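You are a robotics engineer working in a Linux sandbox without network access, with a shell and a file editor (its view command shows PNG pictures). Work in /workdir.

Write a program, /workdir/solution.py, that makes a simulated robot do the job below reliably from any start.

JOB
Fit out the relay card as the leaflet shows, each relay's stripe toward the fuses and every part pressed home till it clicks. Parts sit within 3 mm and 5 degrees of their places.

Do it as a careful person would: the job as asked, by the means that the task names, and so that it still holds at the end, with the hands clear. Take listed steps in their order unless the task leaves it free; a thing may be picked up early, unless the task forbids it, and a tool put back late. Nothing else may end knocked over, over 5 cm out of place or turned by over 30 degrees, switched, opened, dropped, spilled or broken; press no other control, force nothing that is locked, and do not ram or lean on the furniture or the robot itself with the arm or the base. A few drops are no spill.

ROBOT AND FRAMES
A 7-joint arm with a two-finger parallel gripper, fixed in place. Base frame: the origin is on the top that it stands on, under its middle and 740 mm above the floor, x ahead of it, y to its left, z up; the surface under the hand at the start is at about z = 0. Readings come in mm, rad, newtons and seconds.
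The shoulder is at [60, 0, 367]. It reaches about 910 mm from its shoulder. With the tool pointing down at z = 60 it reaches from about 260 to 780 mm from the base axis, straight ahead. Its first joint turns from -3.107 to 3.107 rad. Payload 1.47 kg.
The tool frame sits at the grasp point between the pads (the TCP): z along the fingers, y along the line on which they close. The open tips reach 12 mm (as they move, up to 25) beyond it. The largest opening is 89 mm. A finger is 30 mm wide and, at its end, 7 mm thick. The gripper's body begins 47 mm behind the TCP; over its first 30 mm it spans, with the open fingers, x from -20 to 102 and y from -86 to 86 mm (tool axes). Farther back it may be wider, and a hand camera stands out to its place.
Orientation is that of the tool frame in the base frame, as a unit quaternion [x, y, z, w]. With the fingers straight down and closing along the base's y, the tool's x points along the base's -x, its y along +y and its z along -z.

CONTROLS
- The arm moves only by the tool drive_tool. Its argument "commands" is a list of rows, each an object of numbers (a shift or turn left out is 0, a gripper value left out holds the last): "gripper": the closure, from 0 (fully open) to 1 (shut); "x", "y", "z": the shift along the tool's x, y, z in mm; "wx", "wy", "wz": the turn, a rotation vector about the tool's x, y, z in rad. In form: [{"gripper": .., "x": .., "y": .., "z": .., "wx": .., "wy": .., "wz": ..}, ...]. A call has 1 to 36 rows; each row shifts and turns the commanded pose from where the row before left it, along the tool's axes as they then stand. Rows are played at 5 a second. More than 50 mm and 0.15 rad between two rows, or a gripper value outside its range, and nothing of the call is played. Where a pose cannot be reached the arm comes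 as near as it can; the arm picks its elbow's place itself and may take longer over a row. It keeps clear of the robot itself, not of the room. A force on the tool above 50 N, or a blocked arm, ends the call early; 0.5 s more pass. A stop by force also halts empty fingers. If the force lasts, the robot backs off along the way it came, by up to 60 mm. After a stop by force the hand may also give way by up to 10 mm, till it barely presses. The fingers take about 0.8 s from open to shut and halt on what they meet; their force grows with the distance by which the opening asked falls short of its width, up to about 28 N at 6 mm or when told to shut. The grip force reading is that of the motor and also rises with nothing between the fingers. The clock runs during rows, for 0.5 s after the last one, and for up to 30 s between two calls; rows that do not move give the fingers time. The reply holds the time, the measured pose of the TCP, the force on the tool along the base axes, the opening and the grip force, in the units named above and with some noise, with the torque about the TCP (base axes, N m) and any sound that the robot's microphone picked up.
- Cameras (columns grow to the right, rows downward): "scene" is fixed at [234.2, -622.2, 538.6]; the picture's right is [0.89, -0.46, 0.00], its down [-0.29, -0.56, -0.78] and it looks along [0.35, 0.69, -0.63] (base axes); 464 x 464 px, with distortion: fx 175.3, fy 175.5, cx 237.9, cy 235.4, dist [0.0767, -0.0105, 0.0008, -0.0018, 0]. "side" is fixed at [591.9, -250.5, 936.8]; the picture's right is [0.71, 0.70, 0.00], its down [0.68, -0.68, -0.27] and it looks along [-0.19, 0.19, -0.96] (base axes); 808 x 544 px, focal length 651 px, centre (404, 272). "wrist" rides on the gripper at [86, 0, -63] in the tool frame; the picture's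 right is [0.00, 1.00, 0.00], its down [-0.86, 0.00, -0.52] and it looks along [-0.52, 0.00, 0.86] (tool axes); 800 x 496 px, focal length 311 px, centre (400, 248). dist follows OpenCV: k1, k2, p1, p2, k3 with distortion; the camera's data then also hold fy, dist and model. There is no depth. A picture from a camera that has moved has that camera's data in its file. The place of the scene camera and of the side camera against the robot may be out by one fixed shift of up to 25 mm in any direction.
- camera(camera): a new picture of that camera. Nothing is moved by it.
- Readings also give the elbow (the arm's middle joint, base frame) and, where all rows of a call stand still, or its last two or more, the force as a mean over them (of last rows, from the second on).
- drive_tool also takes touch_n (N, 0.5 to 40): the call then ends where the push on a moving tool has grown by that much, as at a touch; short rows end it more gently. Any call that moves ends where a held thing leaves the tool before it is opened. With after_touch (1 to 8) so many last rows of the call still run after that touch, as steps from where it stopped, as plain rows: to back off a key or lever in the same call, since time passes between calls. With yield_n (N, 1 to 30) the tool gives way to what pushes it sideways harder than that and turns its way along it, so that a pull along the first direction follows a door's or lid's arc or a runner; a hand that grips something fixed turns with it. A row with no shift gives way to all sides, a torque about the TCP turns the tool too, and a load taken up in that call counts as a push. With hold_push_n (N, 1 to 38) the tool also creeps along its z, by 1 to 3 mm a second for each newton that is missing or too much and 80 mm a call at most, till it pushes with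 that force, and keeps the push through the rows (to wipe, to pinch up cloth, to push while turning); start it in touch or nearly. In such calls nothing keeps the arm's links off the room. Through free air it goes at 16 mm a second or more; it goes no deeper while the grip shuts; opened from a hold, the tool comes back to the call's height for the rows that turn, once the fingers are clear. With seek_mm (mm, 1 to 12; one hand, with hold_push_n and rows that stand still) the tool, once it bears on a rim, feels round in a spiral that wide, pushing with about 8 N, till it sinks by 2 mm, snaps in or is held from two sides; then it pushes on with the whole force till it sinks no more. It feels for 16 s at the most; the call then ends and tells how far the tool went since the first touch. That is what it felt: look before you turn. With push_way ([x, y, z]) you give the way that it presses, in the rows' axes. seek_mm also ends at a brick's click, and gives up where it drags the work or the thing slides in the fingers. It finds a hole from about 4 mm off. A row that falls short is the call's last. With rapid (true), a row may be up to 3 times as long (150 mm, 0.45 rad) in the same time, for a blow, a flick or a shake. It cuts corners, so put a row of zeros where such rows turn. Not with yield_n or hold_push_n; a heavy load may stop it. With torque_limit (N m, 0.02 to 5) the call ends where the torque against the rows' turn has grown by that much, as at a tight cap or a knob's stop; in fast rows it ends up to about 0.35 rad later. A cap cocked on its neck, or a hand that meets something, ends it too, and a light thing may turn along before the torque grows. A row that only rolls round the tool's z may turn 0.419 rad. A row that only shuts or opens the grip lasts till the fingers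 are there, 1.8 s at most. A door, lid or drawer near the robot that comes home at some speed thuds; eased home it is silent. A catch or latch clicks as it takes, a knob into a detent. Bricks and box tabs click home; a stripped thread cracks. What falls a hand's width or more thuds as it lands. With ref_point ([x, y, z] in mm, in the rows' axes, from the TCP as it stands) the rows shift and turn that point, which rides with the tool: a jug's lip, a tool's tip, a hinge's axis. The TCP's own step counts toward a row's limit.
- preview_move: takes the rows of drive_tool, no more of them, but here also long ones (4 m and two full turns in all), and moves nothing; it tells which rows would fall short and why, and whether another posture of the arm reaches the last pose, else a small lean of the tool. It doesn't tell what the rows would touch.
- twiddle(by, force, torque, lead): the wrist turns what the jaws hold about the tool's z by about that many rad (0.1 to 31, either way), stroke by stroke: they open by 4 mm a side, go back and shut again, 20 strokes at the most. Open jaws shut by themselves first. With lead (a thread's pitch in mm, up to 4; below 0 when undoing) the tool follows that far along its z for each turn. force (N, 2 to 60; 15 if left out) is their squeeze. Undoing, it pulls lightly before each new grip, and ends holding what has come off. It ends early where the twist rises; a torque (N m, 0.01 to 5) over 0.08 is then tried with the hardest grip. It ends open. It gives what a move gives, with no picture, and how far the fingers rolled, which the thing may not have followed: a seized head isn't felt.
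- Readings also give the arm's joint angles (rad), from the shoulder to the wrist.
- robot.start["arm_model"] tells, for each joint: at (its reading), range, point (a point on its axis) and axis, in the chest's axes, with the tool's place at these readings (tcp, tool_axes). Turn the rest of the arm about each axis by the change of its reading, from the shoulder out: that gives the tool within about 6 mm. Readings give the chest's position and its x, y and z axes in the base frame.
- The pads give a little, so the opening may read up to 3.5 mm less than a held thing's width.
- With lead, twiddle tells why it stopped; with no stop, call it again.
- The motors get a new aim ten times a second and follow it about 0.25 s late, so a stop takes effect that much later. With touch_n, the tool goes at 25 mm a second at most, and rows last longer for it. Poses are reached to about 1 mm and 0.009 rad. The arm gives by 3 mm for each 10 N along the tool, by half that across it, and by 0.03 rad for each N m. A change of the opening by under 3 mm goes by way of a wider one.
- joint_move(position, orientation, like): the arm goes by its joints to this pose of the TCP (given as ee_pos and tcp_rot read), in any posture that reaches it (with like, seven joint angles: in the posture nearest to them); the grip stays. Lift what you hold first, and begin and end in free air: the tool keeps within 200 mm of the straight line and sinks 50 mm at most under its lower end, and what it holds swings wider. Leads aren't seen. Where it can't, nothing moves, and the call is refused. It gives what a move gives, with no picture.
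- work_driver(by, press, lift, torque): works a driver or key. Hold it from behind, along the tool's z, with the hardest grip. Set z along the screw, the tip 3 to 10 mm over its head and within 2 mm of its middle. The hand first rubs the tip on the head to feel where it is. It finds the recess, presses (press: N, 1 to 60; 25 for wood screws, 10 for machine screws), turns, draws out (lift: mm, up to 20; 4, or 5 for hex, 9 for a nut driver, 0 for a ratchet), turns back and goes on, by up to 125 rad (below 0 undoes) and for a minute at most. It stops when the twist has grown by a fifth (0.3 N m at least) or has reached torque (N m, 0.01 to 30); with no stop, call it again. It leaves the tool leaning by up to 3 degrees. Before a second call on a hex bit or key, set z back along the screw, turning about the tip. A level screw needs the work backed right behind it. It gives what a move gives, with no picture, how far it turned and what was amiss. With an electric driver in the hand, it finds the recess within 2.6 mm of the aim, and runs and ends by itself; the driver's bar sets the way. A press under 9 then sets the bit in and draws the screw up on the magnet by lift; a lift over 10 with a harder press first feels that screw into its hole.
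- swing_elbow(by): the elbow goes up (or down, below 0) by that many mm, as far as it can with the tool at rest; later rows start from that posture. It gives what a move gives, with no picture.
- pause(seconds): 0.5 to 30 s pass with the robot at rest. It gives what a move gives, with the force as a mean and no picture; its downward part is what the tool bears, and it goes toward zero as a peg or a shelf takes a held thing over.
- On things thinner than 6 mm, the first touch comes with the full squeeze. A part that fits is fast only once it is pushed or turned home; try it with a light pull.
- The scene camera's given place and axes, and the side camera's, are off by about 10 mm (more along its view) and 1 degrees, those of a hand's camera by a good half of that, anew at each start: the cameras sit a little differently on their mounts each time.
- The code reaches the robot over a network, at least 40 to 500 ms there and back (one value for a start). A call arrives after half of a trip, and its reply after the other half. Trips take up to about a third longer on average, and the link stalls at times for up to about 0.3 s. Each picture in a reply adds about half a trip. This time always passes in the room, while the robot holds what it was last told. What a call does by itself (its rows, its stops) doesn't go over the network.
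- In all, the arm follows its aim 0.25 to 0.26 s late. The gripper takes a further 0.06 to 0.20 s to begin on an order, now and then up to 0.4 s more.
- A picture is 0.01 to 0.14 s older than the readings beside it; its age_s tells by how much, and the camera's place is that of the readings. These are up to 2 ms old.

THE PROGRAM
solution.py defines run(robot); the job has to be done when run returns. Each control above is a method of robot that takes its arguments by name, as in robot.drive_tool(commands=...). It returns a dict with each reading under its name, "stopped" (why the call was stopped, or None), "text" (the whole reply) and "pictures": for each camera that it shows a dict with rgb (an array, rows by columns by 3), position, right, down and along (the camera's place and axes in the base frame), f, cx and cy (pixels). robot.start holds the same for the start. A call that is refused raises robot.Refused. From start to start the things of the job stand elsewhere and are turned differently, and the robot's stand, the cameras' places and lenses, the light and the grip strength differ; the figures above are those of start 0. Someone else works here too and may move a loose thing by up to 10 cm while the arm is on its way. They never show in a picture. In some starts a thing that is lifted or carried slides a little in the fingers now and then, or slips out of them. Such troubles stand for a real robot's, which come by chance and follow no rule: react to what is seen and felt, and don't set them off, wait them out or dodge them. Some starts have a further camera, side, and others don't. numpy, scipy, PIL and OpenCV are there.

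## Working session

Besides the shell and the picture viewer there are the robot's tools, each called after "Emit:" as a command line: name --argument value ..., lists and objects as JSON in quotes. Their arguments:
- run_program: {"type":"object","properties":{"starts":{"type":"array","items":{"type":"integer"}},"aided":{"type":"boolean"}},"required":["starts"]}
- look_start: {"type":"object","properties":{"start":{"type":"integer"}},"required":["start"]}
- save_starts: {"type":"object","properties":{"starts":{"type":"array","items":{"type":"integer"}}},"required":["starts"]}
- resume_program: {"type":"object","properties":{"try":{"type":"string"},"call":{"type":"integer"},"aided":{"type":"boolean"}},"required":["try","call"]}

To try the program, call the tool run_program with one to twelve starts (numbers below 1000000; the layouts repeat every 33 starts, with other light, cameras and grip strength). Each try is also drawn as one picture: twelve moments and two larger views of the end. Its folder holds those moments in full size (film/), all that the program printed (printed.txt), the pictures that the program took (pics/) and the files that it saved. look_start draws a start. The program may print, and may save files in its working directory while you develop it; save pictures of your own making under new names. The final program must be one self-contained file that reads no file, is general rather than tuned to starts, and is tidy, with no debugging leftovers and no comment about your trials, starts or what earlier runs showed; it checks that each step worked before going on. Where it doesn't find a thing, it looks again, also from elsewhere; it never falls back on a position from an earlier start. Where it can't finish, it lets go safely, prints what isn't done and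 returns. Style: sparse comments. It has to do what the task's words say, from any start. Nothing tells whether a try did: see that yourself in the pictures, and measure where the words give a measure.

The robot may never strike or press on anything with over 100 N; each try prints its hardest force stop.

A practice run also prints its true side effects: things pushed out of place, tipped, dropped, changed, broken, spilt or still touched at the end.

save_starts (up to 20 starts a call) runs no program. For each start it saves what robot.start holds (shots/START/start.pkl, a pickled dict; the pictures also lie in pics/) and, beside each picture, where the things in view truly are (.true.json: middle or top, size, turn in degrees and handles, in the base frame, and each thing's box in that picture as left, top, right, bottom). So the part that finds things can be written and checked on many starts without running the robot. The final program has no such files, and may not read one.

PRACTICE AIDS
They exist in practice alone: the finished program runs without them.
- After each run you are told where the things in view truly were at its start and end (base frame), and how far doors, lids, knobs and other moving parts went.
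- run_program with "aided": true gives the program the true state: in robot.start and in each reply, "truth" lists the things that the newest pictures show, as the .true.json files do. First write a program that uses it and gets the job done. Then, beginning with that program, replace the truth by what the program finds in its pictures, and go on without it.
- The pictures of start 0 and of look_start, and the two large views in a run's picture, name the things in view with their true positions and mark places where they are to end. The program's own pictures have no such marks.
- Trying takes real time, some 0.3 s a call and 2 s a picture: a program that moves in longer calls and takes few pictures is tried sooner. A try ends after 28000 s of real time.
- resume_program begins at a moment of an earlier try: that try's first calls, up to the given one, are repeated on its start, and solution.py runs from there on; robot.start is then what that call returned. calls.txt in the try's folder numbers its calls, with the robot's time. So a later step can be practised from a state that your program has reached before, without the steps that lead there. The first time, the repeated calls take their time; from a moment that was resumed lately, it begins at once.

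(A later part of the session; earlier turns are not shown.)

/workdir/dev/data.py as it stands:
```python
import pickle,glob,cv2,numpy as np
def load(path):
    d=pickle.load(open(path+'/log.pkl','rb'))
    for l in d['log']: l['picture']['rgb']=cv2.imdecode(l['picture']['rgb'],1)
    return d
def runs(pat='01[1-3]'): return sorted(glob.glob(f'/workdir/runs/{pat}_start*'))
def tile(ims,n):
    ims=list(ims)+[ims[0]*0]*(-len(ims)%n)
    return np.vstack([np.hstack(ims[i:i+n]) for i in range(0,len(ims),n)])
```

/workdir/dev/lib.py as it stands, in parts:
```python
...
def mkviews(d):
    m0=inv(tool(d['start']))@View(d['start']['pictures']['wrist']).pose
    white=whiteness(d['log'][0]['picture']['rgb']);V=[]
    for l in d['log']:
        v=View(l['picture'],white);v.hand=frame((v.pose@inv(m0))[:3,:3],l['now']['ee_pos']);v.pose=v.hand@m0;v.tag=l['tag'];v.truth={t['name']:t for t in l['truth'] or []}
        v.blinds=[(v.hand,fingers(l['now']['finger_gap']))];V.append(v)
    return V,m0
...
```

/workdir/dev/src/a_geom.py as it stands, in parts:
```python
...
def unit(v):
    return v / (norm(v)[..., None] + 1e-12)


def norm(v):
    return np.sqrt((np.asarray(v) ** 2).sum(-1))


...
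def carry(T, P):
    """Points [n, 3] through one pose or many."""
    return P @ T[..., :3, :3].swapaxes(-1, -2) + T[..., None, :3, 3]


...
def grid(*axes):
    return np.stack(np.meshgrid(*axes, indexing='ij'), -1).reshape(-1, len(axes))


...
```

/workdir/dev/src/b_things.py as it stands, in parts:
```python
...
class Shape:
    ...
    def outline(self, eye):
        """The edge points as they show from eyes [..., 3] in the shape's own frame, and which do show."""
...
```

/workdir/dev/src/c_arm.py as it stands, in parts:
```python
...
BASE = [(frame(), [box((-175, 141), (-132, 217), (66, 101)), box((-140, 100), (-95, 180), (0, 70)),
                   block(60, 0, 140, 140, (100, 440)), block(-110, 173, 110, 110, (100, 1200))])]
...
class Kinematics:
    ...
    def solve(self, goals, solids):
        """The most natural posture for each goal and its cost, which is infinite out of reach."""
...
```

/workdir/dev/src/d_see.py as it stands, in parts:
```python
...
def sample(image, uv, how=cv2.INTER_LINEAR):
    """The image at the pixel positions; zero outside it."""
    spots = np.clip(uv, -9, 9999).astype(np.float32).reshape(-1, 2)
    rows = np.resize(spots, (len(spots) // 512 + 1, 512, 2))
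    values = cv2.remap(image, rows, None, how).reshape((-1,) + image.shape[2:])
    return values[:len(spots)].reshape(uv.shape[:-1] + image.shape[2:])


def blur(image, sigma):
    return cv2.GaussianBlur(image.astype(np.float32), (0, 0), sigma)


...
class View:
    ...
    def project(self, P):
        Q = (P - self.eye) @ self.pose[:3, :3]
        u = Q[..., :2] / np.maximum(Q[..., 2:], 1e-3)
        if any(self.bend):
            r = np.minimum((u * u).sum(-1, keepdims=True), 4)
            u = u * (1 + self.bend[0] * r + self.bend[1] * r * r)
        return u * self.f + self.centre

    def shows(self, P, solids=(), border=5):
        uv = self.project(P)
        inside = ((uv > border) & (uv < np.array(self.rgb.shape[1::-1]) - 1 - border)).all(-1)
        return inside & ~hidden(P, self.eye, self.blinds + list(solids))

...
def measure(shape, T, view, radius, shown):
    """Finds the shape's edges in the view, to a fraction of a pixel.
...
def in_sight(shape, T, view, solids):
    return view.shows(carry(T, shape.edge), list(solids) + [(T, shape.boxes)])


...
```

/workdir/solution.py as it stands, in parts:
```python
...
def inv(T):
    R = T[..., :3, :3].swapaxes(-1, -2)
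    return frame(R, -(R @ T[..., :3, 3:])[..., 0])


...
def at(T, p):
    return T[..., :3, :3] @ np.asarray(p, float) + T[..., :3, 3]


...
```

View /workdir/dev/a.jpg

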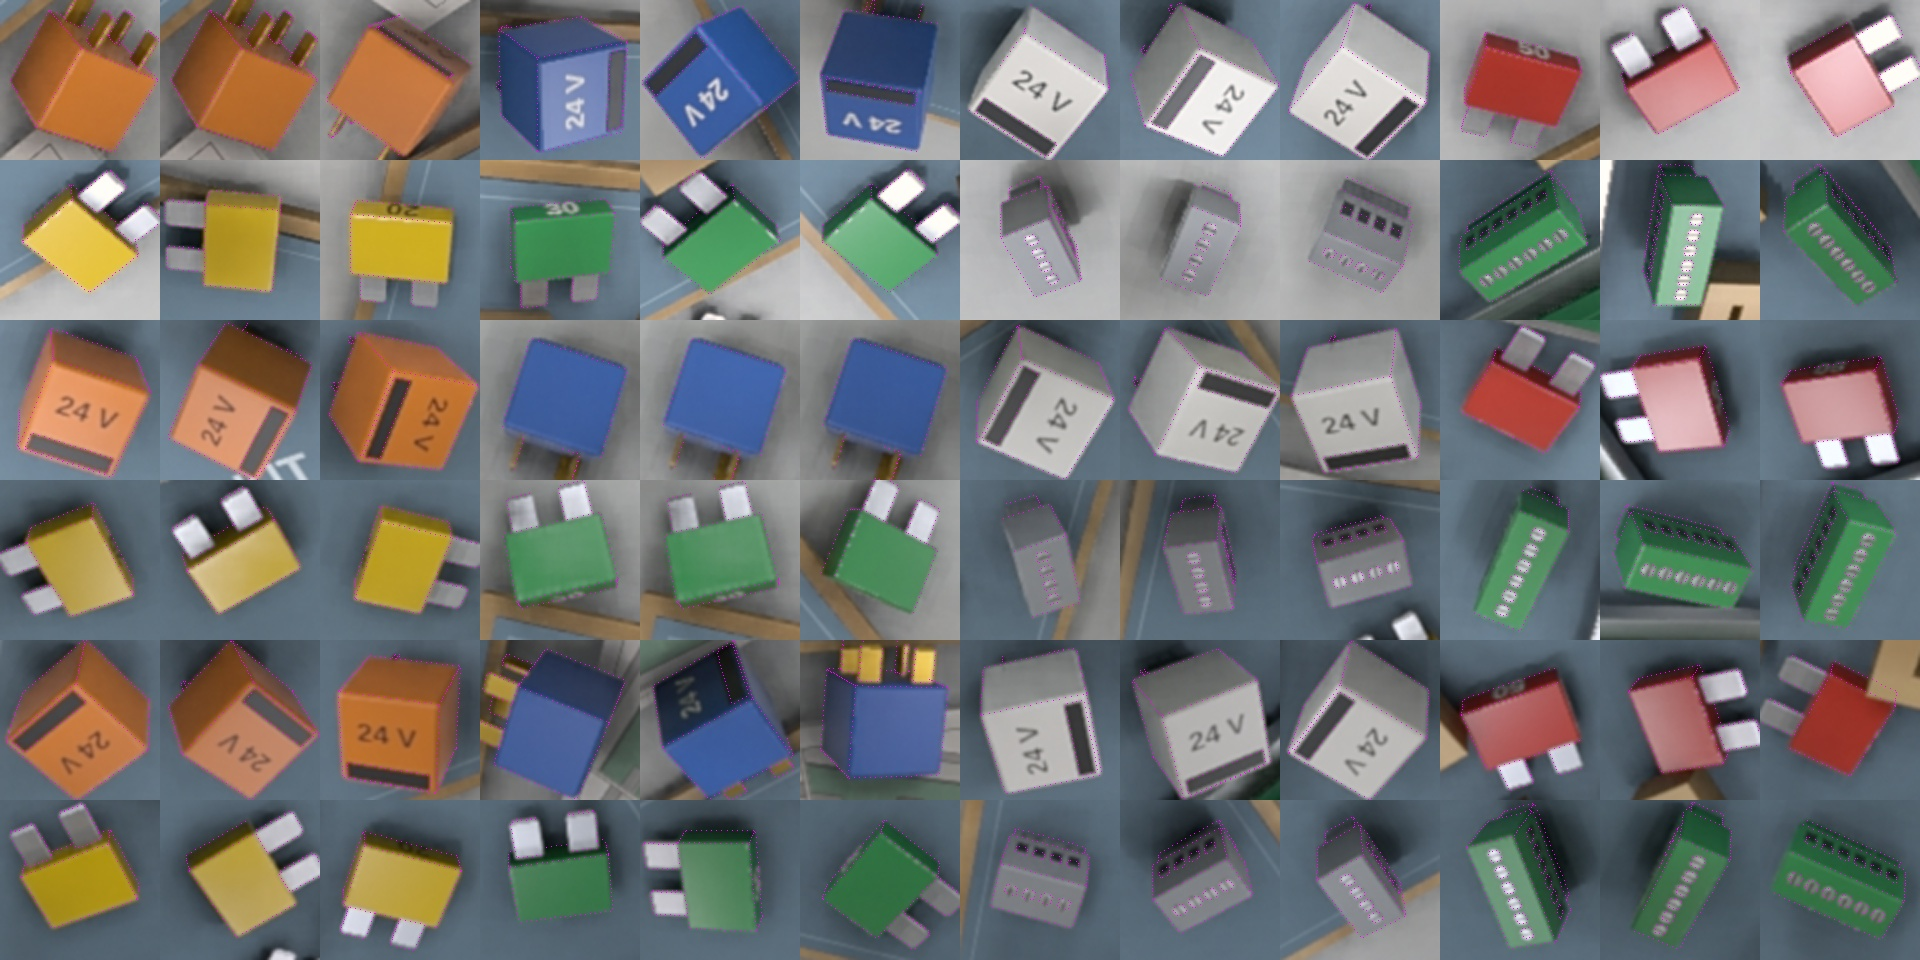

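```bash
cd /workdir/dev; cat > t_dims.py <<'E'
exec(open('lib.py').read())
cal=pickle.load(open('cal.pkl','rb'));fits=pickle.load(open('fits.pkl','rb'))
inst={}
for r in runs(*sys.argv[1:2]):
    d=load(r);V,m0=mkviews(d);card,mount=cal[r]
    for v in V: v.pose=v.hand@mount
    solids=[(card,CARD.boxes+BOARD.boxes)]
    inst.setdefault(CARD,[]).append((card,[v for v in V if v.tag in('card','survey')],BASE))
    inst.setdefault(BOARD,[]).append((card,[v for v in V if v.tag in('card','survey')],BASE+[(card,CARD.boxes)]))
    for name,kind,*_ in STEPS:
        if (r,name) in fits: inst.setdefault(kind.shape,[]).append((fits[r,name],[v for v in V if v.tag==name],solids))
for shape,L in inst.items():
    n=len(shape.pieces)*6+1;H=np.eye(n)*.3;g=np.zeros(n);ms=[]
    for T,vs,solids in L:
        rows=[]
        for v in vs:
            sh=in_sight(shape,T,v,solids);P0,fc=shape.outline(at(inv(T),v.eye));i=np.flatnonzero(sh&fc)
            P,pull,miss,w=measure(shape,T,v,2,sh);lp=pull@T[:3,:3]
            J=np.zeros((len(i),n))
            for a,k in enumerate(i):
                c,h=shape.pieces[shape.piece[k]][0]
                for ax in range(3):
                    if shape.along[k,ax]==0: J[a,shape.piece[k]*6+2*ax+int(shape.edge[k,ax]>c[ax])]=lp[a,ax]
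            if shape.bevel.max()>0: J[:,-1]=((P0-shape.edge)[i]/shape.bevel.max()*lp).sum(1)
            rows.append(np.c_[pull,np.cross(P-T[:3,3],pull),J,miss,w])
        R=np.vstack(rows);J,miss,w=R[:,:-2],R[:,-2],R[:,-1];ms.append(np.abs(miss[w>0]));w=w/(1+(miss/.8)**2)
        A=(J.T*w)@J;b=(J.T*w)@miss;A[:6,:6]+=np.eye(6)*(1e9 if shape in(CARD,BOARD) else 1e-3)
        K=np.linalg.solve(A[:6,:6],A[:6,6:]);H+=A[6:,6:]-A[6:,:6]@K;g+=b[6:]-K.T@b[:6]
    x=np.linalg.solve(H,g);print('shape',len(shape.pieces),'n',len(L),'mad %.3f'%np.median(np.concatenate(ms)),'bevel %.2f'%(shape.bevel.max()+x[-1]))
    for k,((c,h),p) in enumerate(shape.pieces[:10]):
        o=np.c_[c-h,c+h].ravel();print('  ',o,'->',o+x[6*k:6*k+6])
E
python t_dims.py
cat > t_tex.py <<'E'
exec(open('lib.py').read())
cal=pickle.load(open('cal.pkl','rb'));fits=pickle.load(open('fits.pkl','rb'));acc={}
for r in runs(*sys.argv[1:2]):
    d=load(r);V,m0=mkviews(d);card,mount=cal[r]
    for v in V: v.pose=v.hand@mount
    for name,kind,*_ in STEPS:
        if (r,name) not in fits: continue
        for v in [v for v in V if v.tag==name]:
          for T in fits[r,name]@kind.turns:
            for f,(u,w,n) in enumerate(((X,Y,Z),(Y,Z,X),(-X,Z,Y))):
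                g=grid(np.arange(24,-24,-.2),np.arange(-24,24,.2));P=g[:,1:]*u+g[:,:1]*w+n*kind.half
                c=unit(at(inv(T),v.eye))@n
                if c>.3:
                    im=sample(v.rgb,v.project(carry(T,P))).reshape(240,240,3);a=acc.setdefault((name,f),[0,0]);a[0]+=im*c**2;a[1]+=c**2
ims=[(lambda a:np.clip(a[0]/a[1]*1.4,0,255)[...,::-1].astype(np.uint8))(acc.get((s[0],f),[np.zeros((240,240,3)),1])) for f in range(3) for s in STEPS]
for im in ims: im[::50,:][:,::5]=0 if 0 else im[::50,:][:,::5]; im[20::50,20::5]=255;im[20::5,20::50]=255
cv2.imwrite('a.jpg',tile(ims,8))
E
python t_tex.py
```

```text
shape 10 n 3 mad 0.400 bevel 0.00
   [-112.4  112.4  -67.5   67.5    9.    18.7] -> [-112.46  112.5   -67.58   67.3    10.14   18.69]
   [-105.   105.   -60.    60.    25.4   27. ] -> [-105.    105.01  -60.24   59.88   25.84   26.82]
   [-80.6 -49.4  14.4  45.6  27.   41. ] -> [-80.68 -49.31  14.66  46.22  27.15  41.01]
   [-15.6  15.6  14.4  45.6  27.   41. ] -> [-15.73  15.8   14.67  46.2   27.14  41.03]
   [49.4 80.6 14.4 45.6 27.  41. ] -> [49.27 80.72 14.61 46.15 27.11 41.01]
   [-88.75 -75.25 -47.8  -12.2   27.    41.  ] -> [-88.77 -75.2  -47.46 -11.69  27.25  41.13]
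   [-52.75 -39.25 -47.8  -12.2   27.    41.  ] -> [-52.8  -39.16 -47.36 -11.72  27.13  41.21]
   [-16.75  -3.25 -47.8  -12.2   27.    41.  ] -> [-16.79  -3.18 -47.43 -11.79  27.21  41.13]
   [ 26.   42.  -44.1 -15.9  27.   37. ] -> [ 25.94  42.02 -43.69 -15.51  27.29  37.01]
   [ 70.   86.  -49.1 -10.9  27.   37. ] -> [ 70.01  86.06 -48.85 -10.5   26.99  37.02]
shape 4 n 3 mad 0.728 bevel 0.00
   [-320.  320. -105.  175.    0.    9.] -> [-319.78  319.7  -104.93  174.85   -0.19    7.99]
   [148. 172. -56. -12.   9.  23.] -> [147.9  171.91 -55.61 -11.69   9.13  23.09]
   [203. 227. -56. -12.   9.  23.] -> [202.83 227.01 -55.62 -11.63   9.21  23.16]
   [258. 282. -56. -12.   9.  23.] -> [257.95 281.98 -55.68 -11.73   9.13  23.16]
shape 6 n 9 mad 0.332 bevel 1.14
   [-14.  14. -14.  14. -13.  13.] -> [-13.97  13.96 -14.01  13.86 -13.02  12.79]
   [ -8.6  -7.4 -11.   -5.  -23.  -13. ] -> [ -8.57  -7.49 -10.89  -5.   -22.94 -13.04]
   [ -8.6  -7.4   5.   11.  -23.  -13. ] -> [ -8.55  -7.33   5.    11.01 -22.98 -13.05]
   [  7.4   8.6 -11.   -5.  -23.  -13. ] -> [  7.55   8.6  -11.11  -5.24 -22.91 -13.02]
   [  5.   11.    7.4   8.6 -23.  -13. ] -> [  5.06  10.82   7.33   8.71 -22.82 -13.  ]
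   [-12.  12. -13.  -8.  13.  13.] -> [-12.02  11.95 -12.81  -7.83  12.99  13.  ]
shape 3 n 9 mad 0.266 bevel 0.52
   [ -4.5   4.5 -14.5  14.5 -10.5  10.5] -> [ -4.19   4.38 -14.39  14.35 -10.42  10.27]
   [ -0.5   0.5 -12.   -4.  -22.5 -10.5] -> [ -0.15   0.07 -12.05  -3.93 -22.54 -10.41]
   [ -0.5   0.5   4.   12.  -22.5 -10.5] -> [ -0.2    0.09   3.97  12.06 -22.51 -10.39]
shape 14 n 3 mad 0.328 bevel 0.48
   [ -7.5    7.5  -12.    12.    -8.75   8.75] -> [ -7.42   7.37 -12.06  11.99  -8.55   8.96]
   [ -5.     5.   -11.    11.   -17.25  -8.75] -> [ -4.88   5.14 -10.83  10.87 -15.87  -8.75]
   [-7.5  -7.5  -9.1  -5.9  -2.75  1.25] -> [-7.44 -7.5  -9.27 -6.05 -2.97  0.29]
   [-7.5  -7.5  -4.1  -0.9  -2.75  1.25] -> [-7.35 -7.5  -4.21 -0.93 -2.58  0.15]
   [-7.5  -7.5   0.9   4.1  -2.75  1.25] -> [-7.4  -7.5   0.83  4.15 -3.09  0.31]
   [-7.5  -7.5   5.9   9.1  -2.75  1.25] -> [-7.64 -7.5   5.91  9.25 -2.68  0.72]
   [ 7.5   7.5  -9.1  -5.9  -2.75  1.25] -> [ 7.47  7.5  -9.24 -5.93 -2.46  0.6 ]
   [ 7.5   7.5  -4.1  -0.9  -2.75  1.25] -> [ 7.47  7.5  -4.14 -0.81 -1.96  0.45]
   [ 7.5   7.5   0.9   4.1  -2.75  1.25] -> [ 7.47  7.5   0.95  4.26 -1.57  0.46]
   [ 7.5   7.5   5.9   9.1  -2.75  1.25] -> [ 7.54  7.5   5.94  9.33 -1.58  0.65]
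shape 20 n 3 mad 0.417 bevel -0.05
   [ -7.5    7.5  -17.    17.    -8.75   8.75] -> [ -7.21   7.2  -16.79  16.9   -9.36   8.37]
   [ -5.     5.   -16.    16.   -17.25  -8.75] -> [ -4.92   4.9  -15.85  15.9  -16.14  -8.75]
   [ -7.5   -7.5  -14.1  -10.9   -2.75   1.25] -> [ -7.83  -7.5  -14.34 -11.19  -1.38   0.36]
   [-7.5  -7.5  -9.1  -5.9  -2.75  1.25] -> [-7.77 -7.5  -9.27 -6.07 -1.42  0.32]
   [-7.5  -7.5  -4.1  -0.9  -2.75  1.25] -> [-7.81 -7.5  -4.24 -1.05 -1.39  0.36]
   [-7.5  -7.5   0.9   4.1  -2.75  1.25] -> [-7.79 -7.5   0.78  4.1  -1.47  0.32]
   [-7.5  -7.5   5.9   9.1  -2.75  1.25] -> [-7.68 -7.5   5.87  9.27 -1.59  0.23]
   [-7.5  -7.5  10.9  14.1  -2.75  1.25] -> [-7.81 -7.5  10.89 14.21 -2.97  0.48]
   [  7.5    7.5  -14.1  -10.9   -2.75   1.25] -> [  7.82   7.5  -14.84 -10.59  -1.87   1.13]
   [ 7.5   7.5  -9.1  -5.9  -2.75  1.25] -> [ 7.76  7.5  -9.35 -5.63 -2.96  0.81]
```

View /workdir/dev/a.jpg

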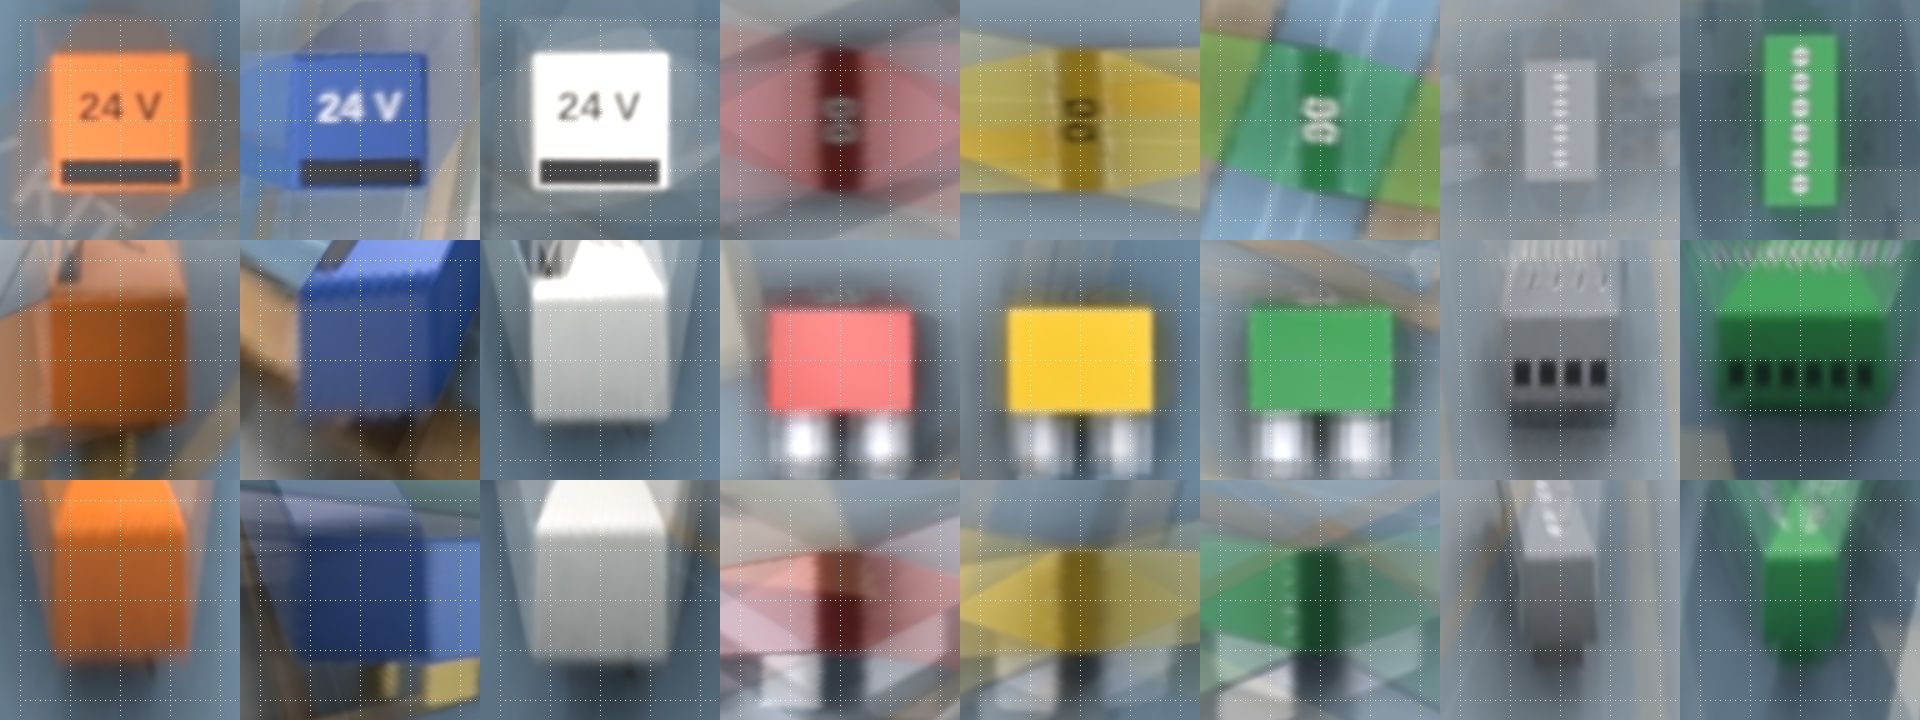

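```bash
cd /workdir/dev; cat > t_tex2.py <<'E'
exec(open('lib.py').read())
cal=pickle.load(open('cal.pkl','rb'));acc={}
for r in runs(*sys.argv[1:2]):
    d=load(r);V,m0=mkviews(d);card,mount=cal[r]
    for v in V: v.pose=v.hand@mount
    for k,(name,kind,c,p,*_) in enumerate(STEPS):
        for v in V:
            g=grid(np.arange(24,-24,-.1),np.arange(-24,24,.1));P=carry(card,g[:,1:]*X+g[:,:1]*Y+p);o=at(card,p)
            c=unit(v.eye-o)[2]/norm(v.eye-o)*200
            if c>.55 and v.shows(o[None],[],40)[0]:
                im=sample(v.rgb,v.project(P),cv2.INTER_CUBIC).reshape(480,480,3);a=acc.setdefault(k,[0,0]);a[0]+=im*c**2;a[1]+=c**2
ims=[(255*np.clip(a[0]/a[1]/150,0,1)**.8)[...,::-1].astype(np.uint8) for k,a in sorted(acc.items())]
for im in ims: im[40::100,40::10]=255;im[40::10,40::100]=255
cv2.imwrite('a.jpg',tile(ims,4))
def edges(p):
    g=np.abs(np.gradient(p));i=[j for j in range(2,len(g)-2) if g[j]>g[j-1] and g[j]>=g[j+1] and g[j]>.25*g.max()];return (np.array(i)-240)/10
for k,a in sorted(acc.items()):
    im=(a[0]/a[1]).mean(2)[::-1];im=blur(np.roll(im,1,0),2)
    print(k,'x',edges(im[150:170].mean(0)),'y',edges(im[:,155:165].mean(1) if k<3 else im[:,235:245].mean(1)))
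E
python t_tex2.py
```

```text
0 x [-23.5 -20.7 -15.2  -9.9  -8.9  -6.6  -5.8   6.1   7.   10.2  15.3] y [-23.8 -15.2 -11.9  -3.8  -2.6   4.1  12.   13.3  16.2  22.2]
1 x [-15.  -10.   -8.8  -6.1   6.1   9.6  10.3] y [-11.9  -3.8  -2.8   4.1   4.9  12.1  13.5  16.3  22.1]
2 x [-23.  -19.9 -17.3 -15.2 -10.   -8.8  -6.7  -5.8   6.    7.2   9.2  10.3  15.3  16.1] y [-23.8 -15.3 -14.5 -12.   -3.3  -2.5   4.   12.   12.5  13.3  16.3]
3 x [-23.7 -12.3 -10.4  -6.5  -2.1  -0.9   2.1   6.3   7.1  21.9  23.1] y [-23.8 -23.3 -21.8 -18.2 -17.2 -12.7  -2.9  -1.7   3.3  12.9  14.2  18.1  18.9]
4 x [-11.5  -6.7  -2.2  -1.2   0.9   2.    6.1   7.   21.9] y [-23.8 -17.3 -12.9  -3.   -1.8   3.    4.2  12.8  14.2  18.   21.2  23.4]
5 x [-21.9 -20.4 -14.2  -6.6  -2.2  -1.5   0.8   2.   11.7] y [-23.8 -21.7 -17.5 -12.8  -3.1  -1.9   3.1   4.   12.9  14.2  18.1  22.3]
6 x [-7.9 -4.8  5.7  8.1] y [-23.8 -22.8 -13.6 -10.7  11.5  14.8]
7 x [-7.9 -5.3  5.8  7.9] y [-23.8 -22.6 -21.1 -15.5  16.6  19.9]
```

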